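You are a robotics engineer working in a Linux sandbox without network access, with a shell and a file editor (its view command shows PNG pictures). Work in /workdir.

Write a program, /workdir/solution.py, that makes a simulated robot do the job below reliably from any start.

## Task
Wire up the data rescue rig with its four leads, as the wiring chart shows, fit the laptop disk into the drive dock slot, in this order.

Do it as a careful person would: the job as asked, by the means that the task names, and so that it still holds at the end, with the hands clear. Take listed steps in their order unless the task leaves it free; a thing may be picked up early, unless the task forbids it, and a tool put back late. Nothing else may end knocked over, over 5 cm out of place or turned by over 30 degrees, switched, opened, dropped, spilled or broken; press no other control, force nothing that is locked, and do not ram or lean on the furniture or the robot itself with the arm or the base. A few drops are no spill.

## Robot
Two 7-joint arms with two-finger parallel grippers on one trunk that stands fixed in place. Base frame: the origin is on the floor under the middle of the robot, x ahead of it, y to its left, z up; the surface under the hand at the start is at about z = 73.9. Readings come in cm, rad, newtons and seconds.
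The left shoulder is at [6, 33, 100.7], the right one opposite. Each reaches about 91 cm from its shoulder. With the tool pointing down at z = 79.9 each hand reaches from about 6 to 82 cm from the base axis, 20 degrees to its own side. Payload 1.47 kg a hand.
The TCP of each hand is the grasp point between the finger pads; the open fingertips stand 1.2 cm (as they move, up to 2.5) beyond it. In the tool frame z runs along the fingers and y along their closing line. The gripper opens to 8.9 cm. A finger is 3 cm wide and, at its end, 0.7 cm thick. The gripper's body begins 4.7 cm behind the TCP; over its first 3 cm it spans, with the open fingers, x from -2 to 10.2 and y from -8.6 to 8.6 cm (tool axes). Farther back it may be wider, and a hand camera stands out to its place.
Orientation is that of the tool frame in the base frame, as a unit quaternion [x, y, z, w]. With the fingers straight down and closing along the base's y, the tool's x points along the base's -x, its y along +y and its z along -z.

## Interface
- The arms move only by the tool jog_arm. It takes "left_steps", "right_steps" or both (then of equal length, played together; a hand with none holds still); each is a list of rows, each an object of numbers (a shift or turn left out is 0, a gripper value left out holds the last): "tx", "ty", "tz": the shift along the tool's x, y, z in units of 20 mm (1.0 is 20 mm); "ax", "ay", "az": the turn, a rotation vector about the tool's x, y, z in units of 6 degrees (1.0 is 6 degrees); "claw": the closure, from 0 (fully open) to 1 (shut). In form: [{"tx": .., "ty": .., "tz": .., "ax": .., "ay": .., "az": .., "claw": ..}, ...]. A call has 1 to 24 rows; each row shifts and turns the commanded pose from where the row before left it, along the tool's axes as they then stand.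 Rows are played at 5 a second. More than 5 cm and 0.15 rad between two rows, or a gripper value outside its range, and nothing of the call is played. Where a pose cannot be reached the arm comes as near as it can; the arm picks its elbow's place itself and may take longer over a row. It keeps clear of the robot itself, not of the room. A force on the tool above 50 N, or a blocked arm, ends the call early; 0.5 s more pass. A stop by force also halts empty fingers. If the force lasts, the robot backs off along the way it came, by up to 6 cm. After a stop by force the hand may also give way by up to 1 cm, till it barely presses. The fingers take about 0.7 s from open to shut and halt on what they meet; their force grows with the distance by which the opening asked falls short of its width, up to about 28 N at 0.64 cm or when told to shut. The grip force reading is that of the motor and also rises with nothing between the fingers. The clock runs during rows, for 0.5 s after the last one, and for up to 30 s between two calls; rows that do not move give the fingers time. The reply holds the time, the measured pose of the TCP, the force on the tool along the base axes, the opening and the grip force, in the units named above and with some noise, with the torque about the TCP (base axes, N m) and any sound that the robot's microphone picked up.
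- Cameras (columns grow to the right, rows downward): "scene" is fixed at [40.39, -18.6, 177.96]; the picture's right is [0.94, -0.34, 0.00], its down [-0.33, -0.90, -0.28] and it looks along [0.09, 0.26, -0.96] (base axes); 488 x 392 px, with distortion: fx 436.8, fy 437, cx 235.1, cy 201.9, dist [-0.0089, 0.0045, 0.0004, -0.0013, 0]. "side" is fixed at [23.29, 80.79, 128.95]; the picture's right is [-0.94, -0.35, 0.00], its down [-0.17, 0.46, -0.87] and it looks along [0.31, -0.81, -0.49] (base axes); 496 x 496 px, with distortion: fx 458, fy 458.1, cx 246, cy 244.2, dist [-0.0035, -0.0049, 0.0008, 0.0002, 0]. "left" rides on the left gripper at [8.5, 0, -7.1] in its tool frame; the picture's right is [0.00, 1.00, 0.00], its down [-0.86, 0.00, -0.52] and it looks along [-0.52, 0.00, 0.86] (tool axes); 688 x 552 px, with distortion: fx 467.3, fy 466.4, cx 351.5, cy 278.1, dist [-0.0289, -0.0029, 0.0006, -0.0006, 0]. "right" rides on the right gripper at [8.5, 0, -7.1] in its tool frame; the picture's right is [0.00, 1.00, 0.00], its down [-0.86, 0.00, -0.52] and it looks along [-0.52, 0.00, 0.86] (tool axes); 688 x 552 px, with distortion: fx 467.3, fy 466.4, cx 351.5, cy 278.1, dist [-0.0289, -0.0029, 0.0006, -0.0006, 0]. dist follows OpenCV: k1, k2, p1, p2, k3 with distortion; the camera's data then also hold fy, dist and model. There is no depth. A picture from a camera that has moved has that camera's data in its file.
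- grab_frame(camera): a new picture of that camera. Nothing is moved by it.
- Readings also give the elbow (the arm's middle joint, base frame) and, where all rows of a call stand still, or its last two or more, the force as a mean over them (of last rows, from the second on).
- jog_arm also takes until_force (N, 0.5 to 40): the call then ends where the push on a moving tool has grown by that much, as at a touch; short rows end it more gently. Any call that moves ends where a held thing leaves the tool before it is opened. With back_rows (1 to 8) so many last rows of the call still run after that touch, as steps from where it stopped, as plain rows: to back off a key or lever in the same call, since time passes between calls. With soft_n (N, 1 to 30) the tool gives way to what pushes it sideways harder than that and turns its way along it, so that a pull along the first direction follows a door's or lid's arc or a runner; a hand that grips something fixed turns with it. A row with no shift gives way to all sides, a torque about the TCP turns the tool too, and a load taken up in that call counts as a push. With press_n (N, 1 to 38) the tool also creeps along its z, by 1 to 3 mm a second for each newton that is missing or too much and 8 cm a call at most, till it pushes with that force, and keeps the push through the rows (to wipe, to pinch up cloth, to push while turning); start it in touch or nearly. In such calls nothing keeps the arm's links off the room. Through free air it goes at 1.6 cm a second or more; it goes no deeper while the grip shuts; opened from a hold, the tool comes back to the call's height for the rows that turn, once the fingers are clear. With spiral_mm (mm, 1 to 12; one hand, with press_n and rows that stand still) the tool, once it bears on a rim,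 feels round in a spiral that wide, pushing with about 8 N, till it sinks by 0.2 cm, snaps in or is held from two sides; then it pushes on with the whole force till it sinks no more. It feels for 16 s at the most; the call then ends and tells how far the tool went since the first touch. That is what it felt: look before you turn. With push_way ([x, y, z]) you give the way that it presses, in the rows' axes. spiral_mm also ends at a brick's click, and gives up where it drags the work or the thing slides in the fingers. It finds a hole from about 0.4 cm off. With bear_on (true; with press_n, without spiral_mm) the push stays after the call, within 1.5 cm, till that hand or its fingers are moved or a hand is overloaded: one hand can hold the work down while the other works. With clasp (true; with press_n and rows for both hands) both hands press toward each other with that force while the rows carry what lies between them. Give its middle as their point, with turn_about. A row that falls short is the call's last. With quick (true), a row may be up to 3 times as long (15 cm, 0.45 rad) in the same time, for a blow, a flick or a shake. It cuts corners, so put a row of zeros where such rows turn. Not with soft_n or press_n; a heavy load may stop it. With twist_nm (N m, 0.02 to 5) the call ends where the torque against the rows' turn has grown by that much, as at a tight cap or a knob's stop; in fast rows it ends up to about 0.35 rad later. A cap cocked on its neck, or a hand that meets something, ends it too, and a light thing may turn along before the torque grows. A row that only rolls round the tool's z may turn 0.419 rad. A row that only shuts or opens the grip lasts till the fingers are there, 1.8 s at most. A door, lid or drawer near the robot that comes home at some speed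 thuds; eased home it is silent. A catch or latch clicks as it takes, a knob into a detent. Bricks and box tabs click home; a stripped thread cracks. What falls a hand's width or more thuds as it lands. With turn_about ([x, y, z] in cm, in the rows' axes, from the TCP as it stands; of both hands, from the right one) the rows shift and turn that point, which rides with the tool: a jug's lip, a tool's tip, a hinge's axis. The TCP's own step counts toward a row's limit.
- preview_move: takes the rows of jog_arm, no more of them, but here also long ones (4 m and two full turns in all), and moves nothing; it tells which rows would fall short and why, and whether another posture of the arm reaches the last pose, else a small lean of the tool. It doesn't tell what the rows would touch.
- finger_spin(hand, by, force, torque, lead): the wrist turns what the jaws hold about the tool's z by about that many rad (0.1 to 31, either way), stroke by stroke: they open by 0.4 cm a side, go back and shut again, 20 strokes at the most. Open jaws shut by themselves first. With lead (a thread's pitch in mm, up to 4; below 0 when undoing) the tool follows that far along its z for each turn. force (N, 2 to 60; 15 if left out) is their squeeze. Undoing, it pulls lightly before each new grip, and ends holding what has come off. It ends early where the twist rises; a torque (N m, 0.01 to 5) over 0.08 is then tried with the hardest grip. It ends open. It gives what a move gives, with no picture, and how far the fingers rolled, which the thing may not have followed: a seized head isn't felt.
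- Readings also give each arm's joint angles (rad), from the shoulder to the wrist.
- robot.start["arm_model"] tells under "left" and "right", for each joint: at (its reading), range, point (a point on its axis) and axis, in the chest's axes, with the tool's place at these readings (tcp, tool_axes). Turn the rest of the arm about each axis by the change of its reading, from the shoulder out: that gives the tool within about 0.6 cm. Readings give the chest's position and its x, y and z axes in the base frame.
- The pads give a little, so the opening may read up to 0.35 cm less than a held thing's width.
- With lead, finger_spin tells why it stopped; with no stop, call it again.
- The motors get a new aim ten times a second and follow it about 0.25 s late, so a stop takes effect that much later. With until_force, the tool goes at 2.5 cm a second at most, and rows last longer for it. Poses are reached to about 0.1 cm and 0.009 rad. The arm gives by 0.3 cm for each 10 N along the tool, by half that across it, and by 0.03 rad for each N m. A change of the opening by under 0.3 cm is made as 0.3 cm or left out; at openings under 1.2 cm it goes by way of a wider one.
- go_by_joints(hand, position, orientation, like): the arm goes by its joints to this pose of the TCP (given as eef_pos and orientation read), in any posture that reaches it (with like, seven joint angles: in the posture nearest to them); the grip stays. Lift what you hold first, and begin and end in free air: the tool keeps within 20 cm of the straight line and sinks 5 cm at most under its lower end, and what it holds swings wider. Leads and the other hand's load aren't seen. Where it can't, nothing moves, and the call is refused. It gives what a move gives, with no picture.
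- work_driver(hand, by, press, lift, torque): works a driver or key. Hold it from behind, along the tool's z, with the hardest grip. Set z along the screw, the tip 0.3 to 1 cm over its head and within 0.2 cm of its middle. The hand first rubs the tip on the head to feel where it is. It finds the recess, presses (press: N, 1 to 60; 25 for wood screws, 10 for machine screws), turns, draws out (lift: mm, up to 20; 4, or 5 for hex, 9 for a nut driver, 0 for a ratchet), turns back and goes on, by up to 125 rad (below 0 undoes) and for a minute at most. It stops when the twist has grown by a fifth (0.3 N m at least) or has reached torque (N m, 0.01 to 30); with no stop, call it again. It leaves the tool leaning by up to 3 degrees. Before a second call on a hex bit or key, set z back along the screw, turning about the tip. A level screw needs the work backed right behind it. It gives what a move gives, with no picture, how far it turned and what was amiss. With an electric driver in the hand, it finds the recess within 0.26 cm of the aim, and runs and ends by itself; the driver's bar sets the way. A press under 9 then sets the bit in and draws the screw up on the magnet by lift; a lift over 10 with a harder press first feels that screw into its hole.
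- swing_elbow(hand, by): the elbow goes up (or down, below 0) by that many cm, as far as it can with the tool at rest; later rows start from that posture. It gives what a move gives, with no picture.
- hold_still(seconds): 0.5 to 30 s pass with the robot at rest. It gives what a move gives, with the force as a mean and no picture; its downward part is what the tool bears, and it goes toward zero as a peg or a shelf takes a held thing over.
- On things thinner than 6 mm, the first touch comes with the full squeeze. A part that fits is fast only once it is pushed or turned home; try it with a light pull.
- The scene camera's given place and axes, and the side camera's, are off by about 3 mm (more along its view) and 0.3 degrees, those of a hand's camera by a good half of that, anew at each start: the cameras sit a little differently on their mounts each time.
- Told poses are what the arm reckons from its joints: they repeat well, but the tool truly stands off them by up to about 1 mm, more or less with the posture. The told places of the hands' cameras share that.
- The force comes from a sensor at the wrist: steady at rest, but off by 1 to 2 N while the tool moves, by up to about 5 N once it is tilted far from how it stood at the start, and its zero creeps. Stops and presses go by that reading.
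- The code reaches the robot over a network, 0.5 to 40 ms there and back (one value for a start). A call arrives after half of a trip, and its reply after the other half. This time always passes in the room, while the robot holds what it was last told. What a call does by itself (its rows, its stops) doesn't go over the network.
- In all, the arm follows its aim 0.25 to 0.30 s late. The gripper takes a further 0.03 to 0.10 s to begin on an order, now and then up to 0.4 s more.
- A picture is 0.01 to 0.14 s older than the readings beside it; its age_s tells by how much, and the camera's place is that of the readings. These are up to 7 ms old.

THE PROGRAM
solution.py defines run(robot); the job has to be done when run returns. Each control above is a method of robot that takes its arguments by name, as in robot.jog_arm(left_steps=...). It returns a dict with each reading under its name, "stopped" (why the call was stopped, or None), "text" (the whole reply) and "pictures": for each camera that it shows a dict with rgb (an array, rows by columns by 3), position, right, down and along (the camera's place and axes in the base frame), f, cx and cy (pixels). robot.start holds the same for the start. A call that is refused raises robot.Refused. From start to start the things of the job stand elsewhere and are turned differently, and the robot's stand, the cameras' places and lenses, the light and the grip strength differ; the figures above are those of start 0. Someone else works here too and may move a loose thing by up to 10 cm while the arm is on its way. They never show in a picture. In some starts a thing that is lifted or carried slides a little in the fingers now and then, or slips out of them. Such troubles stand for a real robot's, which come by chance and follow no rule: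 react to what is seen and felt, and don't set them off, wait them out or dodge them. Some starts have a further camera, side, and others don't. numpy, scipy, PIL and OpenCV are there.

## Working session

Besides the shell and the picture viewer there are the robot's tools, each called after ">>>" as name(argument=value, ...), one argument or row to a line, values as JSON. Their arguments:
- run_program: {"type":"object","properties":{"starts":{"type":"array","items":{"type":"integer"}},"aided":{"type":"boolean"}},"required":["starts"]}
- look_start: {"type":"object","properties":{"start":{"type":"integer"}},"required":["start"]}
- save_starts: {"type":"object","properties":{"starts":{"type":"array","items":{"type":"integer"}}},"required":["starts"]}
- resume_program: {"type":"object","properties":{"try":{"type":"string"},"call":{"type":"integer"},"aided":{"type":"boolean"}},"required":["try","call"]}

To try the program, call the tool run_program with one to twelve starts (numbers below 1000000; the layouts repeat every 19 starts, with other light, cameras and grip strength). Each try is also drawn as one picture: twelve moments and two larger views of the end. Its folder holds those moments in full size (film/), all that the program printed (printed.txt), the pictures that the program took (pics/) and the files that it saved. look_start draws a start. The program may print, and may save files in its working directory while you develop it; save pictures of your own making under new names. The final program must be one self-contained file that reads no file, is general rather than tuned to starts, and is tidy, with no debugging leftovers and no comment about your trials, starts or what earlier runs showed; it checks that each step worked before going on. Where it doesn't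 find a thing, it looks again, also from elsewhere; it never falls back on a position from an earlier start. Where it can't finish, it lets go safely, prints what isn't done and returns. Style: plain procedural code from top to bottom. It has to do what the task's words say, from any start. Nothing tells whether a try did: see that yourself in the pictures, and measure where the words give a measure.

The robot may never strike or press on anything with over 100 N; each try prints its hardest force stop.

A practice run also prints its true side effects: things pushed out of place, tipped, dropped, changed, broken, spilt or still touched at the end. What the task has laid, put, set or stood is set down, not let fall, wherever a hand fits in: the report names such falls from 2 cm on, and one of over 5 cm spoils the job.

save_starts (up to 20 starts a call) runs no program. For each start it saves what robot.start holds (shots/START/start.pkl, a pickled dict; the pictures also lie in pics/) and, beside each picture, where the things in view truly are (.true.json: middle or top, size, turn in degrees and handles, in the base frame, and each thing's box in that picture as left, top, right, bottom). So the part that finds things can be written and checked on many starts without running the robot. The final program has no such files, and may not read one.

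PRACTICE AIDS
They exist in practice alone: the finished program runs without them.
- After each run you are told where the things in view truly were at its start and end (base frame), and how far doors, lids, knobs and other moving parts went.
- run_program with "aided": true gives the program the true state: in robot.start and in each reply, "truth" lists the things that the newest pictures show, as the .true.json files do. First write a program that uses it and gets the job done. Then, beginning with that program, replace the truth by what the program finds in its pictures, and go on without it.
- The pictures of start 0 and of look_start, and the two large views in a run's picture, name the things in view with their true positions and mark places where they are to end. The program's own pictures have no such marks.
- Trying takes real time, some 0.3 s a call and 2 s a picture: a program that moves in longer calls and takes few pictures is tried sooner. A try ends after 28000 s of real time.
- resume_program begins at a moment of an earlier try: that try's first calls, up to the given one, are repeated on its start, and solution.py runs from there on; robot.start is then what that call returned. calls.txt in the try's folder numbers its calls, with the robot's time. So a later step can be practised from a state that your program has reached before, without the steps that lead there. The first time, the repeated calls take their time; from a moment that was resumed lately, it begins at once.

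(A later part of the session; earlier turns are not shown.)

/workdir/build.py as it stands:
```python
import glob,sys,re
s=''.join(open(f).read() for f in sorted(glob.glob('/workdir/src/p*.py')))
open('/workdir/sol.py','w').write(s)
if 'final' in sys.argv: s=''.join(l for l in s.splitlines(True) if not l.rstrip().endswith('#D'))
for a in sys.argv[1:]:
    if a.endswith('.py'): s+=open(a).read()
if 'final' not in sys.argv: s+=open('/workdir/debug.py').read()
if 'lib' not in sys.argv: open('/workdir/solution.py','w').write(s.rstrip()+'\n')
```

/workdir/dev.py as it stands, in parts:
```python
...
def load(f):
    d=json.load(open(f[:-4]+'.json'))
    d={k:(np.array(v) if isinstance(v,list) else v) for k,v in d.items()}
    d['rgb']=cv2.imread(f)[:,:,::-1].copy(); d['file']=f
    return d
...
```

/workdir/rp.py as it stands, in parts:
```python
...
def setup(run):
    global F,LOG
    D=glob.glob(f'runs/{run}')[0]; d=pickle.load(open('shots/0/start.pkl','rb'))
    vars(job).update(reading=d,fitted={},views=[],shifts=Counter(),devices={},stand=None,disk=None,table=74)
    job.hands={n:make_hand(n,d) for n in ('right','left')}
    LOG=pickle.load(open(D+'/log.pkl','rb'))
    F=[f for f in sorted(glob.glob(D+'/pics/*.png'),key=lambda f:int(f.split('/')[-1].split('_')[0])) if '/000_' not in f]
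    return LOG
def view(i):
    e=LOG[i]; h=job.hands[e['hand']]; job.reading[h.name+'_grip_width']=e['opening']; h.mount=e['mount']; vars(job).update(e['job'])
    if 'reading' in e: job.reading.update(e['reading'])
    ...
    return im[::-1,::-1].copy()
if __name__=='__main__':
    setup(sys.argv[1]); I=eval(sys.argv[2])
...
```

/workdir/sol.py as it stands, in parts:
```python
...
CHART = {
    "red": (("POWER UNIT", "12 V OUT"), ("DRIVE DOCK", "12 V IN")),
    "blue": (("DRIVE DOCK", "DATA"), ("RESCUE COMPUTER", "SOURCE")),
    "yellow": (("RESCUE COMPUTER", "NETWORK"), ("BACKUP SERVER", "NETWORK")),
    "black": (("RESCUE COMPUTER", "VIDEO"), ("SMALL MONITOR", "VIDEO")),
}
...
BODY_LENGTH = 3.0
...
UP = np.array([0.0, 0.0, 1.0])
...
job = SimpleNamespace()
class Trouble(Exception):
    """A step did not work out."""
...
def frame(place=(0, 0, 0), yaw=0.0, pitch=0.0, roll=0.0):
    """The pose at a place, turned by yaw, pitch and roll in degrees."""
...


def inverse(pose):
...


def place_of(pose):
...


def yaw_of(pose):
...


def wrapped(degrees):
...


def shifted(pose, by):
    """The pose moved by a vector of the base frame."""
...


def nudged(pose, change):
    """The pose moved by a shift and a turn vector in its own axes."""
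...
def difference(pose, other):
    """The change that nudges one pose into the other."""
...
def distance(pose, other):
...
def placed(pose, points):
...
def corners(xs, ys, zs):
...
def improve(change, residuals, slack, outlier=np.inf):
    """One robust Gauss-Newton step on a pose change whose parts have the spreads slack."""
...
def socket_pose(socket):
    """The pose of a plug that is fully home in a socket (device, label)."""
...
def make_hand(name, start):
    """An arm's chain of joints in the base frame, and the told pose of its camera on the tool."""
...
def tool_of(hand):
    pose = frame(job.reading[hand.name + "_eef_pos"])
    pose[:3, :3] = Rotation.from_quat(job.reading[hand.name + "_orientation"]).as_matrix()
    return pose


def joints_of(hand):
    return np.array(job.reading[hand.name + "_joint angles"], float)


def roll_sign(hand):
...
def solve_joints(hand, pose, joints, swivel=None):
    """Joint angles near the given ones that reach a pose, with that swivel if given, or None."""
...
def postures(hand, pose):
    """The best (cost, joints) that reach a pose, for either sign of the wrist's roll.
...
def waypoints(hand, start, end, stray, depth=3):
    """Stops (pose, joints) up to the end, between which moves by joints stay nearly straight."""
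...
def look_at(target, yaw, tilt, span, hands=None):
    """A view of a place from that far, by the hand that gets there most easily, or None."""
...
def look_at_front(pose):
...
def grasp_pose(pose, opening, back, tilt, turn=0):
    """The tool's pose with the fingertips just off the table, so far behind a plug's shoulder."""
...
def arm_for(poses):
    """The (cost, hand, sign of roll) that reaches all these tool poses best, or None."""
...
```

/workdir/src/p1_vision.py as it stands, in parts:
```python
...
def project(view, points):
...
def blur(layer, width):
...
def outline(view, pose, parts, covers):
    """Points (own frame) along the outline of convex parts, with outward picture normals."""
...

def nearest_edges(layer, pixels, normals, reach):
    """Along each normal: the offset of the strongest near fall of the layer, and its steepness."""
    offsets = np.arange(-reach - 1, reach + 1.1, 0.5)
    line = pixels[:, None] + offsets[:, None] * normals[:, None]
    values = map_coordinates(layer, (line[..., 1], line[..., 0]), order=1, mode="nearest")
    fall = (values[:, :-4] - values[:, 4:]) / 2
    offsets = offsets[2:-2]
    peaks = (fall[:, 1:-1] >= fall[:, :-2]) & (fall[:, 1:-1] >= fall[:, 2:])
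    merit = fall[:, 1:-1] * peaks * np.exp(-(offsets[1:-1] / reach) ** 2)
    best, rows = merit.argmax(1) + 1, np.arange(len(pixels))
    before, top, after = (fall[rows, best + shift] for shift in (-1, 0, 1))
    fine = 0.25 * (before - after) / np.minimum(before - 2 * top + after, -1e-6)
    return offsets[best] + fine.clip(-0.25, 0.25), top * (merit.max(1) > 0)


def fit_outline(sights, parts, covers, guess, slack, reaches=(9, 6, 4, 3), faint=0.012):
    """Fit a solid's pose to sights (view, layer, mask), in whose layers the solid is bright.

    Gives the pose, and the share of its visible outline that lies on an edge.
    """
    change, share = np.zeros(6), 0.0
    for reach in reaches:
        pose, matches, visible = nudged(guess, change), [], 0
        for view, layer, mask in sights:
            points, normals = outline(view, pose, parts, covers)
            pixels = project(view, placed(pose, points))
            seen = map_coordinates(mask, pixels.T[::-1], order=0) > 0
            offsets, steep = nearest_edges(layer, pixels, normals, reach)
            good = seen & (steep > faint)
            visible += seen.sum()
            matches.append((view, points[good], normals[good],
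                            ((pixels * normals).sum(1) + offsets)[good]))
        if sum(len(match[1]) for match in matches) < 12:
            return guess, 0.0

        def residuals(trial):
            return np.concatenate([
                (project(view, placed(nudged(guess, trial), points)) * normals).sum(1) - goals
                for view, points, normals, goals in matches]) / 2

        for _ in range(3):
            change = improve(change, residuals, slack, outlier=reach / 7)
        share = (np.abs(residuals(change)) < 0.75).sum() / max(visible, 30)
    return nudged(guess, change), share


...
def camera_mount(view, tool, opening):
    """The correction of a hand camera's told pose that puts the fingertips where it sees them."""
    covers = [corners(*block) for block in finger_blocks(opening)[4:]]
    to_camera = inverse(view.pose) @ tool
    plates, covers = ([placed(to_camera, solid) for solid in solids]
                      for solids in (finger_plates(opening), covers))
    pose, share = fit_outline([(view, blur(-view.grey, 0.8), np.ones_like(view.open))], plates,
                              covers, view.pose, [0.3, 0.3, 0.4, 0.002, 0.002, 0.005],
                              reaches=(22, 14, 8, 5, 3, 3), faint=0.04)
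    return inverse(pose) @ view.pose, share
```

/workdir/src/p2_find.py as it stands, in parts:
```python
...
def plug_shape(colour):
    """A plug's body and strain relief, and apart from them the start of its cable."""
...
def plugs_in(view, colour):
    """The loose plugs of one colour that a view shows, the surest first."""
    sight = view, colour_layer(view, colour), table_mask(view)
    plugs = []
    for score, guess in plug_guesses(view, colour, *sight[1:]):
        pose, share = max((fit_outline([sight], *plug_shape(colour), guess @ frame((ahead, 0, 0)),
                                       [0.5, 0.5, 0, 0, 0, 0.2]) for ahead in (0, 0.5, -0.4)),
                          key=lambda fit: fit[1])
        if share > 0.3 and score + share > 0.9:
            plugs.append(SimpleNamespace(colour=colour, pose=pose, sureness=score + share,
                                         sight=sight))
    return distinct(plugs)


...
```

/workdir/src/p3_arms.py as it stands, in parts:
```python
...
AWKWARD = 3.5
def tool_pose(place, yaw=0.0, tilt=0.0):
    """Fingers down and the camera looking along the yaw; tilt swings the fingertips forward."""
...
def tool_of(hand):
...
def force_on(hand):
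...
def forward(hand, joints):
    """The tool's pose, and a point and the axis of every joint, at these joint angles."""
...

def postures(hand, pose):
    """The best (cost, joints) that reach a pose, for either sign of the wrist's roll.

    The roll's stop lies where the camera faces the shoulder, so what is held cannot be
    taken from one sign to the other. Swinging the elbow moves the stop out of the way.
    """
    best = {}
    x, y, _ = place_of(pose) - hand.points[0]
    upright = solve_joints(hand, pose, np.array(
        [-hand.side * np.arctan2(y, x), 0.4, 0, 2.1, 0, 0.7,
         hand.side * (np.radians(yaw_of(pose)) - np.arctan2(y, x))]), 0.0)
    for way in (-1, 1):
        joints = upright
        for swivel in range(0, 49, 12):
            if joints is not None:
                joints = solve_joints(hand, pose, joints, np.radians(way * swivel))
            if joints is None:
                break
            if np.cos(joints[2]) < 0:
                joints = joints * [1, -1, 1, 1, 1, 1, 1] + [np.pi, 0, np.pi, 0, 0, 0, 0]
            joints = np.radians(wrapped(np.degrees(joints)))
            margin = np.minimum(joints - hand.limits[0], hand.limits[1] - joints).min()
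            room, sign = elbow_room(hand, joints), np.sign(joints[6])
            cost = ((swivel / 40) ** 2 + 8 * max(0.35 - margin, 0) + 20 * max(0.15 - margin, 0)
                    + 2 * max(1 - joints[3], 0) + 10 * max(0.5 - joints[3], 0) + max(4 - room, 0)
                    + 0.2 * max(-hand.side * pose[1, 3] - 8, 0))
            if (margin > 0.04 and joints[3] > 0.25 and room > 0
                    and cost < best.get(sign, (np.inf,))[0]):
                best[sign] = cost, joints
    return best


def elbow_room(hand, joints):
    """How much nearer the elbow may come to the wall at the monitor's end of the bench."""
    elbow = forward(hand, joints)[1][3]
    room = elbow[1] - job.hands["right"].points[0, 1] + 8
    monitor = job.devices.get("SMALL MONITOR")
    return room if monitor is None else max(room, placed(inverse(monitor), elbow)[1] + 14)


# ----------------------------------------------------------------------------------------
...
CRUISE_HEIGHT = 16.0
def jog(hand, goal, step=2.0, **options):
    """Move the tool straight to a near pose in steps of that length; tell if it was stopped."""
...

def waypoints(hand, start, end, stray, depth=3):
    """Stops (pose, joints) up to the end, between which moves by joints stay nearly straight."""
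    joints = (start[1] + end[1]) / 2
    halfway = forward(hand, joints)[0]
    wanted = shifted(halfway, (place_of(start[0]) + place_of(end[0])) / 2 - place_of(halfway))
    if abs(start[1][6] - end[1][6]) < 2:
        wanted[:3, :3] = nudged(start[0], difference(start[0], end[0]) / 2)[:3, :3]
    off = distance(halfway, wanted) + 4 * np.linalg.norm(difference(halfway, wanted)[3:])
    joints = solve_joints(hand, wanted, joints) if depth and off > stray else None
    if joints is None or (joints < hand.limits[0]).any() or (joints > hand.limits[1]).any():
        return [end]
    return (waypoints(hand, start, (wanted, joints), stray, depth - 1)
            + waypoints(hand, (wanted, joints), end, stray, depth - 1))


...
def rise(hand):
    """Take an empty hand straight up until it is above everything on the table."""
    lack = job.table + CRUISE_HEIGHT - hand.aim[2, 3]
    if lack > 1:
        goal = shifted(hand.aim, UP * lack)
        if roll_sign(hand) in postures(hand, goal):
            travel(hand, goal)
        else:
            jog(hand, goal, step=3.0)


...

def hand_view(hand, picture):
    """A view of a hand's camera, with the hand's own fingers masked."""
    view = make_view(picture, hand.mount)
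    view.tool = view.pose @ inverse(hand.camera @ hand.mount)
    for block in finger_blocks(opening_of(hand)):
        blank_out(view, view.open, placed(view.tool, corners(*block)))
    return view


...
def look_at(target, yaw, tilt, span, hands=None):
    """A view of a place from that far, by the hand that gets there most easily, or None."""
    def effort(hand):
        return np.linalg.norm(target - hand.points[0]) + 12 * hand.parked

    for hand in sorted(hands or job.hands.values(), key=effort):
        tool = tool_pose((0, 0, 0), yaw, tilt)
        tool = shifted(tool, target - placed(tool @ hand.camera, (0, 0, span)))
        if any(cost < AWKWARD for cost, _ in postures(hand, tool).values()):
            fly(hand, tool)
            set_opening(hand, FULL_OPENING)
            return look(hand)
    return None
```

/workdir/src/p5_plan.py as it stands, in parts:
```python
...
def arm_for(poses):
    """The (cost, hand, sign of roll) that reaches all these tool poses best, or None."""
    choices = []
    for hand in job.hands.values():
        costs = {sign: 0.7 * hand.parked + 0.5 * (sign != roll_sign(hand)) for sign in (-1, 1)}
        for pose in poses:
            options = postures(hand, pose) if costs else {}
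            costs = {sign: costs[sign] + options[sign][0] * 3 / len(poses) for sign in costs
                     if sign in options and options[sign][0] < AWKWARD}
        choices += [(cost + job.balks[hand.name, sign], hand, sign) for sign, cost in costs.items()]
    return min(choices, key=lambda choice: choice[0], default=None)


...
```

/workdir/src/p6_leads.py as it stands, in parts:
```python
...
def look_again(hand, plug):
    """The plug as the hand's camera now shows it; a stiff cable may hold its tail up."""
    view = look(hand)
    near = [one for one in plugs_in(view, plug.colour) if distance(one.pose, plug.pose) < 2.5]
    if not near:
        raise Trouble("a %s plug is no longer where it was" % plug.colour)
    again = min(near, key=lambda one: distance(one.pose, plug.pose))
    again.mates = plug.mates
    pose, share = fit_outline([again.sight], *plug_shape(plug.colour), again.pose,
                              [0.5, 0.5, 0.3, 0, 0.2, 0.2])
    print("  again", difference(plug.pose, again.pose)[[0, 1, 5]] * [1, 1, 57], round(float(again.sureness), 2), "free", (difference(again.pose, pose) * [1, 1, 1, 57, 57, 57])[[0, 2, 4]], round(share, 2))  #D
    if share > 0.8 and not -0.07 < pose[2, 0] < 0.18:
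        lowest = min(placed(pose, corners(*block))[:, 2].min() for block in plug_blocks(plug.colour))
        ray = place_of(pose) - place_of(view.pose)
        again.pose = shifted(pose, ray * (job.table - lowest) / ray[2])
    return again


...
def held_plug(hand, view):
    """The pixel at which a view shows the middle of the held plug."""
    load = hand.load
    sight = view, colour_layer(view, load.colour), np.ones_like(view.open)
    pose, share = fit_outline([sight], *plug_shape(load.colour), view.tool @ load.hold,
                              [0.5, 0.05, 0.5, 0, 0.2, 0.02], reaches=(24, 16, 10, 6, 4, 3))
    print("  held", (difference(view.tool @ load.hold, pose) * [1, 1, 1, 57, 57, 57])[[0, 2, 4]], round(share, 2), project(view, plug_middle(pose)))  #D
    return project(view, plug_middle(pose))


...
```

```bash
cd /workdir && cat > t9.py <<'E'
from rp import *
L=setup('011_start47')
for j in (31,35,64,70,76,80,84):
    v=view(j); h=v.hand; print(j,joints_of(h), place_of(h.aim), round(yaw_of(h.aim)))
    goal=socket_pose(('SMALL MONITOR','VIDEO'))@frame((-5.9,0,0.9))@inverse(h.load.hold)
    for s,(c,q) in postures(h,goal).items(): print('   ',s,round(c,2),q)
E
python t9.py
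```

```text
31 [ 0.18  0.1  -0.05  2.7  -0.47  0.22 -2.06] [ 42.58 -27.37  75.94] 152
    -1.0 0.72 [ 1.18 -0.21 -1.37  2.68 -0.53  0.37 -2.78]
    1.0 0.16 [-1.39 -0.21  1.37  2.68  0.55  0.38  2.71]
35 [-1.62 -0.62  1.85  2.52  1.03  0.72  2.61] [ 42.95 -28.47  75.71] 175
    -1.0 1.57 [-1.62  0.42  1.47  2.51 -0.67  0.71 -2.68]
    1.0 0.36 [ 1.41  0.42 -1.47  2.51  0.67  0.71  2.63]
64 [ 0.16  0.11 -0.04  2.69 -0.46  0.24 -1.99] [ 43.04 -28.02  75.92] 146
    -1.0 0.72 [ 1.18 -0.21 -1.37  2.68 -0.53  0.37 -2.78]
    1.0 0.16 [-1.39 -0.21  1.37  2.68  0.55  0.38  2.71]
70 [ 0.81  0.11 -0.65  2.75  0.09  0.13 -2.9 ] [ 42.69 -29.11  75.94] 170
    -1.0 0.72 [ 1.17 -0.21 -1.36  2.68 -0.53  0.37 -2.78]
    1.0 0.17 [-1.38 -0.21  1.36  2.68  0.55  0.38  2.71]
76 [-1.53 -0.53  1.86  2.65  1.21  0.44  2.58] [ 42.61 -29.25  75.93] 171
    -1.0 0.73 [ 1.17 -0.21 -1.36  2.68 -0.53  0.37 -2.78]
    1.0 0.17 [-1.38 -0.21  1.36  2.68  0.55  0.38  2.71]
80 [ 0.72  0.1  -0.58  2.76  0.06  0.13 -2.91] [ 42.71 -29.53  75.95] 172
    -1.0 0.72 [ 1.17 -0.21 -1.36  2.68 -0.53  0.37 -2.78]
    1.0 0.16 [-1.38 -0.21  1.36  2.68  0.55  0.38  2.71]
84 [-1.54 -0.52  1.85  2.65  1.21  0.45  2.53] [ 42.57 -29.63  75.94] 172
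    -1.0 0.71 [ 1.18 -0.21 -1.37  2.68 -0.53  0.37 -2.78]
    1.0 0.16 [-1.39 -0.21  1.37  2.68  0.55  0.38  2.71]
```

```bash
cd /workdir && cat > t9.py <<'E'
from rp import *
import rp
L=setup('011_start47')
C=open('runs/011_start47/calls.txt').read().splitlines()
for j in (31,35,64,70,76):
    v=view(j); h=v.hand; print(j,joints_of(h), place_of(h.aim), round(yaw_of(h.aim)))
    n=int(rp.F[j].split('/')[-1].split('_')[0]); print(C[n-1:n+8])
    goal=socket_pose(('SMALL MONITOR','VIDEO'))@frame((-5.9,0,0.9))@inverse(h.load.hold)
    up=shifted(h.aim,UP*(goal[2,3]-h.aim[2,3])); q0=solve_joints(h,up,joints_of(h))
    for p,q in waypoints(h,(up,q0),(goal,postures(h,goal)[roll_sign(h)][1]),0.5): print('   ',place_of(p),q)
E
python t9.py
```

```text
31 [ 0.18  0.1  -0.05  2.7  -0.47  0.22 -2.06] [ 42.58 -27.37  75.94] 152
['234 287.9 s jog_arm', '235 288.6 s jog_arm', '236 291.0 s jog_arm', '237 292.5 s jog_arm', '238 293.5 s jog_arm', '239 294.6 s jog_arm', '240 295.7 s go_by_joints', '241 296.6 s go_by_joints', '242 298.0 s go_by_joints']
    [ 43.35 -32.15  80.75] [ 0.68 -0.1  -0.69  2.72 -0.34  0.35 -2.56]
    [ 43.73 -34.55  80.75] [ 0.96 -0.13 -1.05  2.71 -0.39  0.35 -2.7 ]
    [ 44.12 -36.94  80.75] [ 1.18 -0.21 -1.37  2.68 -0.53  0.37 -2.78]
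35 [-1.62 -0.62  1.85  2.52  1.03  0.72  2.61] [ 42.95 -28.47  75.71] 175
['267 335.2 s grab_frame', '268 338.4 s jog_arm', '269 338.4 s grab_frame', '270 339.8 s go_by_joints', '271 340.7 s go_by_joints', '272 341.7 s go_by_joints', '273 342.8 s go_by_joints', '274 343.8 s go_by_joints', '275 345.1 s jog_arm']
    [ 44.4  -36.96  80.54] [ 1.41  0.42 -1.47  2.51  0.67  0.71  2.63]
64 [ 0.16  0.11 -0.04  2.69 -0.46  0.24 -1.99] [ 43.04 -28.02  75.92] 146
['458 573.4 s go_by_joints', '459 574.8 s go_by_joints', '460 576.1 s jog_arm', '461 576.1 s grab_frame', '462 578.4 s go_by_joints', '463 584.8 s go_by_joints', '464 586.8 s go_by_joints', '465 586.8 s grab_frame', '466 588.9 s go_by_joints']
    [ 43.57 -32.48  80.76] [ 0.68 -0.1  -0.68  2.71 -0.34  0.35 -2.51]
    [ 43.83 -34.71  80.76] [ 0.95 -0.13 -1.05  2.71 -0.39  0.35 -2.68]
    [ 44.1  -36.94  80.76] [ 1.18 -0.21 -1.37  2.68 -0.53  0.37 -2.78]
70 [ 0.81  0.11 -0.65  2.75  0.09  0.13 -2.9 ] [ 42.69 -29.11  75.94] 170
['497 641.8 s go_by_joints', '498 648.2 s go_by_joints', '499 650.3 s go_by_joints', '500 652.2 s jog_arm', '501 652.2 s grab_frame', '502 655.2 s jog_arm', '503 656.6 s go_by_joints', '504 657.9 s go_by_joints', '505 658.0 s grab_frame']
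    [ 44.08 -36.94  80.78] [ 1.17 -0.21 -1.36  2.68 -0.53  0.37 -2.78]
76 [-1.53 -0.53  1.86  2.65  1.21  0.44  2.58] [ 42.61 -29.25  75.93] 171
['538 708.3 s jog_arm', '539 709.4 s jog_arm', '540 709.5 s grab_frame', '541 710.9 s jog_arm', '542 712.1 s go_by_joints', '543 712.9 s jog_arm', '544 714.0 s go_by_joints', '545 716.4 s jog_arm', '546 718.0 s jog_arm']
    [ 44.08 -36.94  80.79] [-1.38 -0.21  1.36  2.68  0.55  0.38  2.71]
```

```bash
cd /workdir && cp -r src src_011 && python - <<'E'
import re
p='src/p3_arms.py'; s=open(p).read()
a=s.index('def postures('); b=s.index('def elbow_room(')
s=s[:a]+'''def postures(hand, pose):
    """The postures (cost, joints) that reach a pose, the best first.

    The shoulder gives each place of the elbow in two ways, one of them wound half a turn round.
    """
    found = []
    x, y, _ = place_of(pose) - hand.points[0]
    upright = solve_joints(hand, pose, np.array(
        [-hand.side * np.arctan2(y, x), 0.4, 0, 2.1, 0, 0.7,
         hand.side * (np.radians(yaw_of(pose)) - np.arctan2(y, x))]), 0.0)
    for swivels in (range(0, 49, 12), range(-12, -49, -12)):
        joints = upright
        for swivel in swivels:
            if joints is not None:
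                joints = solve_joints(hand, pose, joints, np.radians(swivel))
            if joints is None:
                break
            room = elbow_room(hand, joints)
            for twin in (joints, joints * [1, -1, 1, 1, 1, 1, 1] + [np.pi, 0, np.pi, 0, 0, 0, 0]):
                twin = np.radians(wrapped(np.degrees(twin)))
                margin, bend = joint_margin(hand, twin), twin[3]
                cost = ((swivel / 40) ** 2 + 8 * max(0.35 - margin, 0) + 20 * max(0.15 - margin, 0)
                        + 2 * max(1 - bend, 0) + 10 * max(0.5 - bend, 0) + max(4 - room, 0)
                        + 0.2 * max(-hand.side * pose[1, 3] - 8, 0) + 0.2 * (np.cos(twin[2]) < 0))
                if margin > 0.04 and bend > 0.25 and room > 0:
                    found.append((cost, twin))
    return sorted(found, key=lambda posture: posture[0])


def reach_costs(hand, pose):
    """How awkward a pose is at best, for each sign of the wrist's roll that reaches it.

    The roll's stop lies where the camera faces the shoulder, so what is held cannot be
    taken from one sign to the other. Swinging the elbow moves the stop out of the way.
    """
    return {np.sign(joints[6]): cost for cost, joints in reversed(postures(hand, pose))}


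def joint_margin(hand, joints):
    return np.minimum(joints - hand.limits[0], hand.limits[1] - joints).min()


'''+s[b:]
a=s.index('def waypoints('); b=s.index('def hand_view(')
s=s[:a]+'''def waypoints(hand, start, end, stray, depth=4):
    """Stops (pose, joints) up to the end, between which moves by joints stay nearly straight.

    Gives None where there are no such stops.
    """
    off = 0.0
    for part in (0.25, 0.75, 0.5):
        joints = start[1] + part * (end[1] - start[1])
        passed = forward(hand, joints)[0]
        wanted = nudged(start[0], part * difference(start[0], end[0]))
        if abs(start[1][6] - end[1][6]) > 2:
            wanted[:3, :3] = passed[:3, :3]
        off = max(off, distance(passed, wanted) + 4 * np.linalg.norm(difference(passed, wanted)[3:]))
    if off < stray:
        return [end]
    joints = solve_joints(hand, wanted, joints) if depth else None
    if joints is None or joint_margin(hand, joints) < 0.02:
        return None
    first = waypoints(hand, start, (wanted, joints), stray, depth - 1)
    second = first and waypoints(hand, (wanted, joints), end, stray, depth - 1)
    return second and first + second


def balk(hand, reason):
    """The trouble of an arm that cannot go on; later plans favour the other arm or posture."""
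    job.balks[hand.name, roll_sign(hand)] += 2
    return Trouble("the %s arm %s" % (hand.name, reason))


def follow(hand, stops):
    """Move by joints from stop to stop; tell if the robot took all those moves."""
    for pose, joints in stops:
        try:
            job.reading = job.robot.go_by_joints(
                hand=hand.name, position=place_of(pose).tolist(), like=joints.tolist(),
                orientation=Rotation.from_matrix(pose[:3, :3]).as_quat().tolist())
        except job.robot.Refused:
            print("  REFUSED", joints_of(hand), joints)  #D
            return False
        hand.aim = pose
        if np.abs(joints_of(hand) - joints).max() > 0.5: print("  posture", joints, joints_of(hand))  #D
        if job.reading["stopped"] or distance(tool_of(hand), pose) > 1.0:
            hand.aim = tool_of(hand)
            print("  stop", job.reading["stopped"], place_of(pose), place_of(hand.aim), force_on(hand))  #D
            raise Trouble("the %s arm was held up on its way" % hand.name)
    return True


def travel(hand, goal, sign=None, stray=0.8):
    """Move the tool nearly straight to a pose, in the best posture with that sign of roll."""
    sign, start = sign or roll_sign(hand), (tool_of(hand), joints_of(hand))
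    routes = (waypoints(hand, start, (goal, joints), stray)
              for _, joints in postures(hand, goal) if np.sign(joints[6]) == sign)
    stops = next(filter(None, routes), None)
    if not (stops and follow(hand, stops)):
        print("  by jog", joints_of(hand), place_of(goal))  #D
        jog(hand, goal)
        if np.abs(difference(tool_of(hand), goal) * [1, 1, 1, 10, 10, 10]).max() > 1:
            raise balk(hand, "cannot reach a pose")


def rise(hand):
    """Take an empty hand up until it is above everything on the table, and unwind its shoulder."""
    lack = job.table + CRUISE_HEIGHT - hand.aim[2, 3]
    if lack > 1:
        travel(hand, shifted(hand.aim, UP * lack))
    if np.cos(joints_of(hand)[2]) < 0:
        upper_arm_upright = np.array([0.4, 0, 0, 1.7, 0, 1.44, 2.2 * roll_sign(hand)])
        travel(hand, forward(hand, upper_arm_upright)[0], stray=3.0)


def rest_pose(hand, sign):
    """A pose in free air in front of the hand's own shoulder, clear of the other arm's work."""
    place = np.r_[hand.points[0, :2] + (25, 3 * hand.side), job.table + 27]
    return tool_pose(place, (7 - 35 * sign) * hand.side)


def park(hand):
    if not hand.parked:
        rise(hand)
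        travel(hand, rest_pose(hand, roll_sign(hand)), stray=3.0)
        hand.parked = True


def fly(hand, goal, sign=None):
    """Take an empty hand over everything to a pose, with the other hand out of the way."""
    costs, now = reach_costs(hand, goal), roll_sign(hand)
    if not costs:
        raise balk(hand, "cannot reach a pose")
    sign = sign or min(costs, key=lambda one: costs[one] + 2 * (one != now))
    for other in job.hands.values():
        if other is not hand:
            park(other)
    hand.parked = False
    rise(hand)
    if sign != now:
        travel(hand, rest_pose(hand, now), stray=3.0)
        travel(hand, rest_pose(hand, sign), sign, stray=3.0)
    lack = job.table + CRUISE_HEIGHT - goal[2, 3]
    if lack > 1:
        travel(hand, goal @ frame((0, 0, lack / goal[2, 2])), stray=2.0)
    travel(hand, goal, stray=0.8 if lack > 1 else 2.0)


'''+s[b:]
s=s.replace("if any(cost < AWKWARD for cost, _ in postures(hand, tool).values()):","if any(cost < AWKWARD for cost, _ in postures(hand, tool)):")
open(p,'w').write(s)
p='src/p5_plan.py'; s=open(p).read()
s=s.replace('''            options = postures(hand, pose) if costs else {}
            costs = {sign: costs[sign] + options[sign][0] * 3 / len(poses) for sign in costs
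                     if sign in options and options[sign][0] < AWKWARD}''','''            options = reach_costs(hand, pose) if costs else {}
            costs = {sign: costs[sign] + options[sign] * 3 / len(poses) for sign in costs
                     if options.get(sign, np.inf) < AWKWARD}''')
open(p,'w').write(s)
E
cat mock.py | head -120; cat t5.py
```

```text
# crude offline robot: kinematics only, pictures are the start's; catches coding errors
import sol,pickle,numpy as np,time,dev
from sol import *
np.set_printoptions(precision=2, suppress=True, linewidth=200)
d=pickle.load(open('shots/0/start.pkl','rb')); R=pickle.load(open('v/R.pkl','rb'))
for i in (0,7,9,18):
    d=pickle.load(open(f'shots/{i}/start.pkl','rb'))
    vars(job).update(reading=d,fitted={},views=[],shifts=Counter()); job.table,job.devices,job.disk=R[i]; job.stand=job.disk; job.rig=job.devices['DRIVE DOCK']
    job.hands={n:make_hand(n,d) for n in ('right','left')}
    job.views=[hand_view(h,d['pictures'][n]) for n,h in job.hands.items()]
    loose={c:find_plugs(c) for c in CHART}
    p,s,b=next_move(loose,Counter()); print(p.colour,s,b)
    for c in CHART:
        for p,s in zip(loose[c],sorted(CHART[c],key=lambda s:-lane_of(s))):
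            t=time.time(); p.mates=[o for o in loose[c] if o is not p]; spot=free_spot(p,p.sight[0],b); g=plan_grasp(p,lead_points(p.sight[0],p),socket_pose(s),spot)
            print('  ',c,on_rig(place_of(spot)),g.hand.name,g.sign,g.style,g.square,round(g.cost,1),round(time.time()-t,1))
from rp import *
R=pickle.load(open('v/R.pkl','rb'))
for i in range(19):
    d=pickle.load(open(f'shots/{i}/start.pkl','rb')); vars(job).update(reading=d,fitted={}); job.table,job.devices,job.disk=R[i]; job.rig=job.devices['DRIVE DOCK']
    job.hands={n:make_hand(n,d) for n in ('right','left')}
    if i==0: print(job.hands['right'].limits)
    o=f'{i:2d} '
    for s in (('RESCUE COMPUTER','NETWORK'),('BACKUP SERVER','NETWORK'),('SMALL MONITOR','VIDEO')):
        P=socket_pose(s); o+=' |(%d,%d)'%tuple(P[:2,3])
        for h in job.hands.values():
            op=[postures(h,tool_pose(placed(P,(x,0,2.2)),yaw_of(P))) for x in (-2,-8.3)]
            o+=' '+h.name[0]+':'+' '.join('/'.join('%.1f'%q[g][0] if g in q else '-' for q in op) for g in ((-1,1) if h.side<0 else (-1,)))
    print(o)
```

```bash
cd /workdir && python build.py lib && cat > mock.py <<'E'
# kinematic robot: checks routes
import sol,pickle,numpy as np,time,sys
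from sol import *
from multiprocessing import Pool
np.set_printoptions(precision=2, suppress=True, linewidth=200,legacy="1.25")
R=pickle.load(open('v/R.pkl','rb'))
class Rob:
    class Refused(Exception): pass
    def __init__(s,d): s.start=d; s.r=dict(d); s.r['stopped']=None; s.r['text']=''; s.n=Counter(); s.sink=0; s.stray=0
    def put(s,h,q):
        T=forward(h,q)[0]; s.r=dict(s.r); s.r[h.name+'_joint angles']=q; s.r[h.name+'_eef_pos']=T[:3,3]; s.r[h.name+'_orientation']=Rotation.from_matrix(T[:3,:3]).as_quat(); return s.r
    def go_by_joints(s,hand,position,like,orientation):
        h=job.hands[hand]; q0=joints_of(h); q1=np.array(like); P=np.array([forward(h,q0+t*(q1-q0))[0][:3,3] for t in np.linspace(0,1,11)])
        s.sink=max(s.sink,min(P[0,2],P[-1,2])-P[:,2].min()); s.stray=max(s.stray,np.linalg.norm(P-np.linspace(P[0],P[-1],11),axis=1).max()); s.n['go']+=1
        return s.put(h,q1)
    def jog_arm(s,**k):
        n=[x for x in k if x.endswith('_steps')][0]; h=job.hands[n[:-6]]; q=joints_of(h); T=forward(h,q)[0]; s.n['jog']+=1
        for r in k[n]:
            if 'tx' not in r: continue
            T=nudged(T,np.r_[[2*r[x] for x in('tx','ty','tz')],np.radians([6*r[x] for x in('ax','ay','az')])]); q1=solve_joints(h,T,q)
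            if q1 is not None and joint_margin(h,q1)>0: q=q1
        return s.put(h,q)
def one(i):
    rng=np.random.default_rng(i); d=pickle.load(open(f'shots/{i%19}/start.pkl','rb')); rob=Rob(d)
    vars(job).update(robot=rob,reading=rob.r,fitted={},views=[],shifts=Counter(),balks=Counter()); job.table,job.devices,job.disk=R[i%19]; job.stand=job.disk; job.rig=job.devices['DRIVE DOCK']
    job.hands={n:make_hand(n,d) for n in ('right','left')}
    for h in job.hands.values(): rob.put(h,joints_of(h)); job.reading=rob.r
    t=time.time()
    for name,p in job.devices.items(): look_at_front(p)
    S=[s for p in CHART.values() for s in p]
    for k in range(14):
        s=S[[0,1,5,7,7,7,4][k%7]]; home=socket_pose(s); plug=home@frame((rng.uniform(-9,-4),rng.uniform(-3,12)*(1 if k%7>1 else -1),-4),rng.uniform(-35,35))
        g=grasp_pose(plug,3,2,rng.choice([0,10])); hold=inverse(g)@plug
        job.balks=Counter({(n,sg):rng.uniform(0,3) for n in job.hands for sg in (-1,1)})
        arm=arm_for([g,g@frame((0,0,-6)),home@inverse(hold),home@frame((-6,0,0))@inverse(hold)])
        if not arm: rob.n['noarm']+=1; continue
        _,h,sg=arm
        try:
            look_at(placed(plug,(-8,0,0)),yaw_of(job.rig),-10,34)
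            fly(h,g@frame((0,0,-6)),sg); jog(h,g); jog(h,shifted(g,UP*5)); travel(h,home@frame((-6,0,.9))@inverse(hold),stray=.5); travel(h,home@frame((-2.2,0,0))@inverse(hold)); jog(h,home@inverse(hold)); jog(h,h.aim@frame((0,0,-4)))
        except Trouble as e: print(i,k,e); rob.n['trouble']+=1
    print(i,dict(rob.n),'sink %.1f stray %.1f t %.0f'%(rob.sink,rob.stray,time.time()-t),flush=True)
if __name__=='__main__': Pool(4).map(one,eval(sys.argv[1]))
E
nproc; OMP_NUM_THREADS=1 python mock.py "range(19)"
```

```text
2multiprocessing.pool.RemoteTraceback: 
"""
Traceback (most recent call last):
  File "/workdir/mock.py", line 29, in one
    for name,p in job.devices.items(): look_at_front(p)
                                       ~~~~~~~~~~~~~^^^
  File "/workdir/sol.py", line 1030, in look_at_front
    return look_at(placed(pose, (0, 0, 4)), yaw_of(pose), 20, 29)
  File "/workdir/sol.py", line 996, in look_at
    return look(hand)
  File "/workdir/sol.py", line 982, in look
    return hand_view(hand, job.robot.grab_frame(camera=hand.name)["pictures"][hand.name])
                           ^^^^^^^^^^^^^^^^^^^^
AttributeError: 'Rob' object has no attribute 'grab_frame'
"""

The above exception was the direct cause of the following exception:

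Traceback (most recent call last):
  File "/workdir/mock.py", line 43, in <module>
    if __name__=='__main__': Pool(4).map(one,eval(sys.argv[1]))
                             ~~~~~~~~~~~^^^^^^^^^^^^^^^^^^^^^^^
AttributeError: 'Rob' object has no attribute 'grab_frame'
```

```bash
cd /workdir && sed -i 's/^def one(i):/sol.look=lambda h:None\ndef one(i):/; s/Pool(4)/Pool(2)/' mock.py && OMP_NUM_THREADS=1 python mock.py "range(19)" 2>&1 | tail -70
```

```text
0 {'go': 206, 'jog': 56} sink 0.9 stray 2.7 t 4
3 {'go': 193, 'jog': 56} sink 2.0 stray 2.5 t 4
4 {'go': 178, 'jog': 56} sink 1.5 stray 2.6 t 3
1 {'go': 183, 'jog': 56} sink 2.0 stray 2.6 t 4
5 {'go': 198, 'jog': 56} sink 0.6 stray 2.4 t 3
2 {'go': 188, 'jog': 56} sink 1.0 stray 2.6 t 4
6 {'go': 214, 'jog': 56} sink 1.0 stray 2.5 t 4
9 {'go': 180, 'jog': 56} sink 2.1 stray 2.8 t 4
7 {'go': 161, 'jog': 52, 'noarm': 1} sink 2.1 stray 2.7 t 3
10 {'go': 190, 'jog': 56} sink 1.3 stray 2.6 t 4
8 {'go': 187, 'jog': 56} sink 2.0 stray 2.3 t 4
11 {'go': 170, 'jog': 56} sink 0.5 stray 2.5 t 3
12 {'go': 186, 'jog': 56} sink 2.0 stray 2.5 t 4
15 {'go': 205, 'jog': 56} sink 2.0 stray 2.5 t 4
13 {'go': 197, 'jog': 56} sink 1.3 stray 2.4 t 4
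16 {'go': 195, 'jog': 56} sink 1.9 stray 2.8 t 4
14 {'go': 189, 'jog': 56} sink 1.6 stray 2.7 t 3
17 {'go': 205, 'jog': 56} sink 0.8 stray 2.4 t 4
18 {'go': 201, 'jog': 56} sink 0.9 stray 2.5 t 4
```

```bash
cd /workdir && OMP_NUM_THREADS=1 python mock.py "range(19,95)" 2>&1 | grep -v "^[0-9]* {'go': [0-9]*, 'jog': 56}" | tail -30
```

```text
  jog short None [-0.   0.   1.5]
  jog short None [-0.01 -0.01 -1.34]
  by jog [ 0.74  1.21 -0.    0.53  0.    1.4  -2.33] [59.2 15.4 90. ]
  jog short None [ 0.    0.   -6.74]
41 9 the right arm cannot reach a pose
  by jog [ 0.74  1.21 -0.    0.53  0.    1.4  -2.33] [59.2 15.4 90. ]
  jog short None [ 0.    0.   -6.74]
41 10 the right arm cannot reach a pose
  by jog [ 0.74  1.21 -0.    0.53  0.    1.4  -2.33] [59.2 15.4 90. ]
  jog short None [ 0.    0.   -6.74]
41 11 the right arm cannot reach a pose
  by jog [ 0.74  1.21 -0.    0.53  0.    1.4  -2.33] [59.2 15.4 90. ]
  jog short None [ 0.    0.   -6.74]
41 12 the right arm cannot reach a pose
  by jog [ 0.74  1.21 -0.    0.53  0.    1.4  -2.33] [59.2 15.4 90. ]
  jog short None [ 0.    0.   -6.74]
41 13 the right arm cannot reach a pose
41 {'go': 131, 'jog': 41, 'trouble': 5} sink 2.1 stray 2.5 t 3
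  jog short None [0. 0. 3.]
  jog short None [-0.02  0.01 -1.7 ]
  by jog [ 1.73  0.12 -1.74  2.59  0.16  0.41 -2.97] [ 46.62 -45.61  82.27]
  jog short None [0.42 8.79 0.08]
62 12 the right arm cannot reach a pose
  by jog [ 1.73  0.09 -1.79  2.59  0.14  0.4  -3.05] [ 47.04 -36.81  90.6 ]
  jog short None [ 0.    0.   -8.25]
62 13 the right arm cannot reach a pose
62 {'go': 168, 'jog': 52, 'trouble': 2} sink 0.9 stray 2.4 t 3
64 {'go': 153, 'jog': 52, 'noarm': 1} sink 0.9 stray 2.7 t 3
  jog short None [-0.73 -0.25  4.44]
  jog short None [-0.26 -0.06  1.48]
```

```bash
cd /workdir && python t7.py "[('011_start47',(38,41,59,60)),('011_start46',(33,35))]" black
```

```text
38 [(0.81, -180), (0.59, 0), (0.41, 130)] [(1.29, 177)]
41 [(0.81, -180), (0.61, 0), (0.41, 130)] [(1.25, 177)]
59 [(0.85, -40), (0.45, -20), (0.33, 130), (0.32, 160)] [(1.77, -34)]
60 [(0.79, -30), (0.56, 130), (0.32, 160)] [(1.44, -34)]
33 [(0.92, 0), (0.88, -10), (0.47, 10), (0.39, -170), (0.32, -20)] [(1.86, -3), (1.36, -10)]
35 [(0.93, 0), (0.9, -10), (0.46, 10), (0.39, -170), (0.32, -130)] [(1.85, -3), (1.37, -13)]
```

View /workdir/v/a.png

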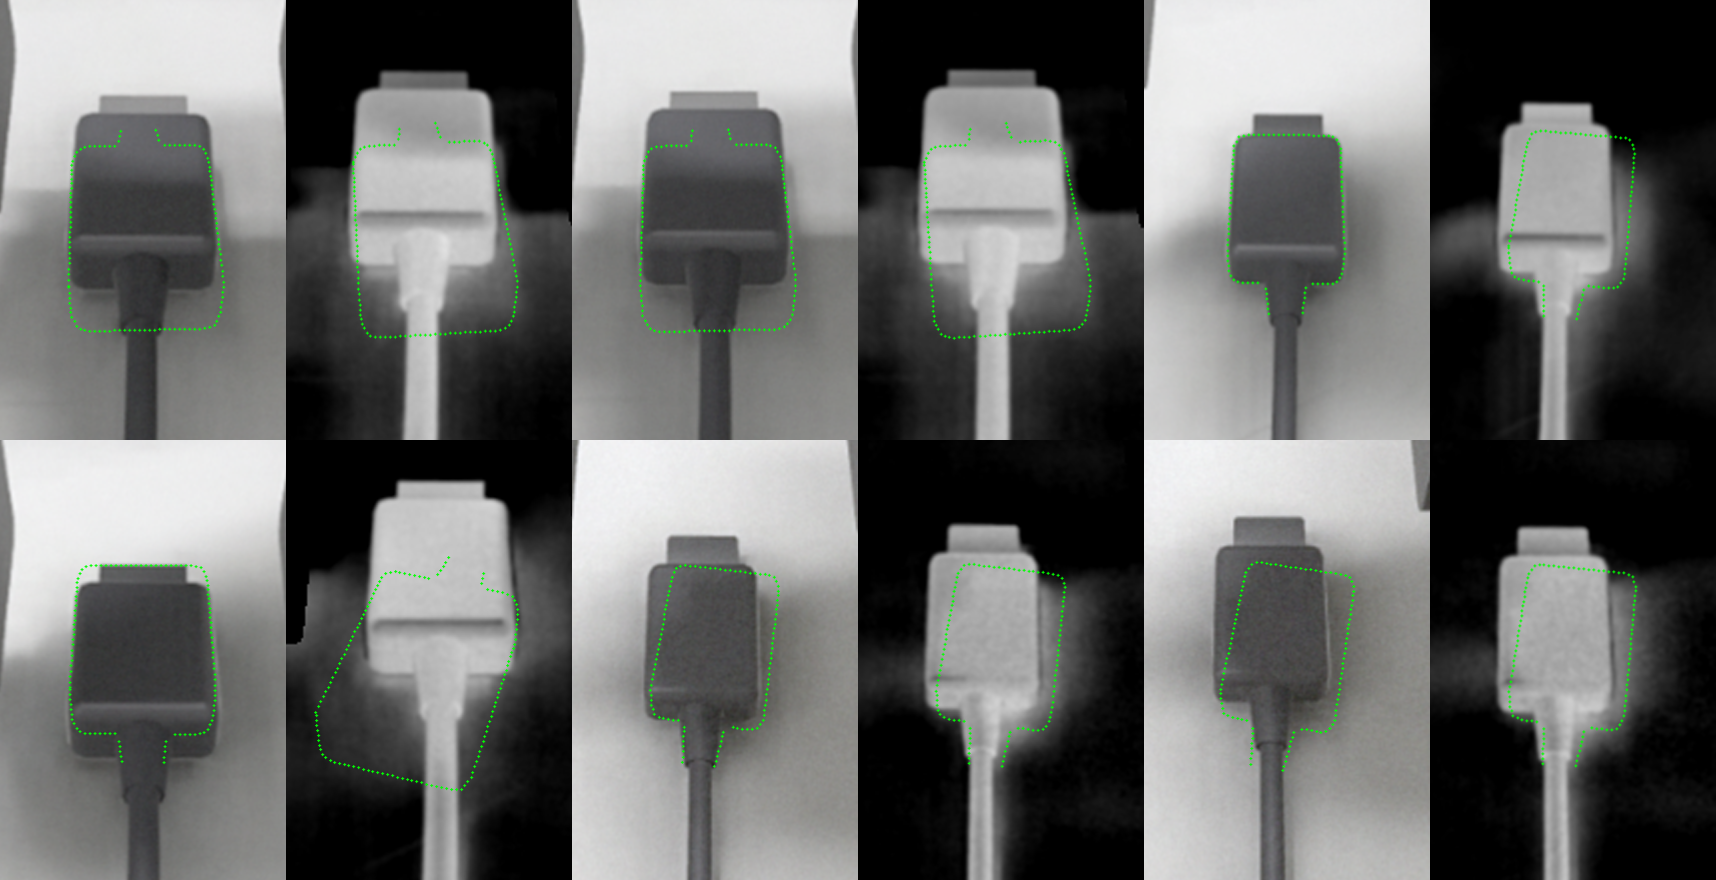

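```bash
cd /workdir && python - <<'E'
p='src/p3_arms.py'; s=open(p).read()
s=s.replace('''        travel(hand, shifted(hand.aim, UP * lack))
''','''        goal = shifted(hand.aim, UP * lack)
        if roll_sign(hand) not in reach_costs(hand, goal):
            goal = shifted(goal, (hand.points[0] - place_of(goal)) * (0.1, 0.1, 0))
        travel(hand, goal)
''')
open(p,'w').write(s)
p='src/p1_vision.py'; s=open(p).read()
s=s.replace('''def nearest_edges(''','''def search_outline(sight, parts, covers, guess):
    """Slide and turn a guessed pose in its own plane. Gives the edges' strength at the best pose."""
    view, layer, mask = sight
    points, normals = (some[::2] for some in outline(view, guess, parts, covers))
    width = 0.06 * view.lens[0, 0] / distance(view.pose, guess)
    slopes = np.gradient(blur(layer, width))[::-1] * mask[None]
    shifts, middle = corners(np.arange(-12, 13), np.arange(-8, 9), [0]) / 10, parts[0].mean(0)
    best = 0.0, guess
    for yaw in range(-16, 17, 4):
        pose = guess @ frame(middle, yaw) @ frame(-middle)
        pixels = project(view, placed(pose, points + shifts[:, None])).T[::-1]
        fall = -sum(map_coordinates(slope, pixels, order=0) * normal[:, None]
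                    for slope, normal in zip(slopes, normals.T))
        strength = np.sqrt(fall.clip(0) * width).mean(0)
        if strength.max() > best[0]:
            best = strength.max(), pose @ frame(shifts[strength.argmax()])
    return best


def nearest_edges(''')
s=s.replace('''def fit_outline(sights, parts, covers, guess, slack, reaches=(9, 6, 4, 3), faint=0.012):
    """Fit a solid's pose to sights (view, layer, mask), in whose layers the solid is bright.

    Gives the pose, and the share of its visible outline that lies on an edge.
    """
    change, share = np.zeros(6), 0.0
    for reach in reaches:
        pose, matches, visible = nudged(guess, change), [], 0
        for view, layer, mask in sights:
            points, normals = outline(view, pose, parts, covers)
            pixels = project(view, placed(pose, points))
            seen = map_coordinates(mask, pixels.T[::-1], order=0) > 0
            offsets, steep = nearest_edges(layer, pixels, normals, reach)
            good = seen & (steep > faint)
            visible += seen.sum()
            matches.append((view, points[good], normals[good],
                            ((pixels * normals).sum(1) + offsets)[good]))
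        if sum(len(match[1]) for match in matches) < 12:
            return guess, 0.0

        def residuals(trial):
            return np.concatenate([
                (project(view, placed(nudged(guess, trial), points)) * normals).sum(1) - goals
                for view, points, normals, goals in matches]) / 2

        for _ in range(3):
            change = improve(change, residuals, slack, outlier=reach / 7)
        share = (np.abs(residuals(change)) < 0.75).sum() / max(visible, 30)
''','''def fit_outline(sight, parts, covers, guess, slack, reaches=(9, 6, 4, 3), faint=0.012):
    """Fit a solid's pose to a sight (view, layer, mask), in whose layer the solid is bright.

    Gives the pose, and the share of its visible outline that lies on an edge.
    """
    view, layer, mask = sight
    change, share = np.zeros(6), 0.0
    for reach in reaches:
        pose = nudged(guess, change)
        points, normals = outline(view, pose, parts, covers)
        pixels = project(view, placed(pose, points))
        seen = map_coordinates(mask, pixels.T[::-1], order=0) > 0
        offsets, steep = nearest_edges(layer, pixels, normals, reach)
        good = seen & (steep > faint)
        if good.sum() < 12:
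            return guess, 0.0

        def residuals(trial):
            moved = project(view, placed(nudged(guess, trial), points)) - pixels
            return ((moved * normals).sum(1) - offsets)[good] / 2

        for _ in range(3):
            change = improve(change, residuals, slack, outlier=reach / 7)
        share = (np.abs(residuals(change)) < 0.75).sum() / max(seen.sum(), 30)
''')
s=s.replace("fit_outline([(view, blur(-view.grey, 0.8), np.ones_like(view.open))], plates,","fit_outline((view, blur(-view.grey, 0.8), np.ones_like(view.open)), plates,")
open(p,'w').write(s)
p='src/p2_find.py'; s=open(p).read()
s=s.replace('''        pose, share = max((fit_outline([sight], *plug_shape(colour), guess @ frame((ahead, 0, 0)),
                                       [0.5, 0.5, 0, 0, 0, 0.2]) for ahead in (0, 0.5, -0.4)),
                          key=lambda fit: fit[1])
''','''        _, pose = max((search_outline(sight, *plug_shape(colour), either)
                       for either in (guess, guess @ frame((-BODY_LENGTH, 0, 0), 180))),
                      key=lambda found: found[0])
        pose, share = fit_outline(sight, *plug_shape(colour), pose, [0.5, 0.5, 0, 0, 0, 0.2],
                                  reaches=(5, 4, 3))
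''').replace("sight=sight))","sight=sight, strength=_))")
open(p,'w').write(s)
p='src/p6_leads.py'; s=open(p).read()
s=s.replace("fit_outline([again.sight],","fit_outline(again.sight,").replace("fit_outline([sight],","fit_outline(sight,")
open(p,'w').write(s)
E
python build.py lib; cat src_011/p*.py > sol_old.py; cat t_plugs.py;  python t7.py "[('011_start47',(38,41,59,60)),('011_start46',(33,35))]" black
```

```text
import sol; from sol import *; import dev, pickle, time,sys; from mont import mont
np.set_printoptions(precision=2,suppress=True,linewidth=160)
ims=[]; R={}
for i in range(20):
    d=pickle.load(open(f'shots/{i}/start.pkl','rb')); T=dev.truth(i)
    slot=[t for t in T if 'slot' in t['name']][0]; job.table=slot['top'][2]-4.4
    D=frame(slot['top'],(slot['yaw']+180)%180-90)@frame(-np.array(SLOT_FLOOR))
    job.devices={n:D@frame((0,-o,0)) for n,o in zip(DEVICES,(-14,0,20.6,40.2,55.3))}; job.fitted={}
    k=[t for t in T if t['name']=='laptop disk'][0]; job.stand=job.disk=frame(np.array(k['centre'])-[0,0,5],k['yaw']+90)
    R[i]=(job.table,job.devices,job.disk)
    out=f'{i}'
    for h,cols in (('left',('red','blue')),('right',('yellow','black'))):
        v=make_view(d['pictures'][h]); P=np.eye(4); P[:3,:3]=Rotation.from_quat(d[h+'_orientation']).as_matrix(); P[:3,3]=d[h+'_eef_pos']
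        v.pose=v.pose@camera_mount(v,P,8.88)[0]
        for b in finger_blocks(8.88): blank_out(v,v.open,placed(P,corners(*b)))
        for c in cols:
            out+=f' |{c[:3]}'
            for p in plugs_in(v,c):
                cen=placed(p.pose,((PLUGS[c].tip-3)/2,0,0)); t=min([t for t in T if c in t['name'] and 'plug' in t['name']],key=lambda t:np.linalg.norm(cen-t['centre']))
                out+=f" {p.sureness:.2f}:{np.linalg.norm((cen-t['centre'])[:2]):.1f},{wrapped(yaw_of(p.pose)-t['yaw']-90):.0f}"
        if i in (0,7,9): ims+=[(np.clip(colour_layer(v,c)*(.4+.6*table_mask(v))+.15*table_mask(v),0,1)*255).astype(np.uint8)[::-1,::-1] for c in cols]
    print(out)
pickle.dump(R,open('v/R.pkl','wb'))
mont(ims,'v/a.png',4,.6)
38 [(0.81, -180), (0.59, 0), (0.41, 130)] [(1.81, -5)]
41 [(0.81, -180), (0.61, 0), (0.41, 130)] [(1.81, -5)]
59 [(0.85, -40), (0.45, -20), (0.33, 130), (0.32, 160)] [(1.71, 146)]
60 [(0.79, -30), (0.56, 130), (0.32, 160)] [(1.66, 146)]
33 [(0.92, 0), (0.88, -10), (0.47, 10), (0.39, -170), (0.32, -20)] [(1.87, -3), (1.86, -3)]
35 [(0.93, 0), (0.9, -10), (0.46, 10), (0.39, -170), (0.32, -130)] [(1.9, -3), (1.85, -3)]
```

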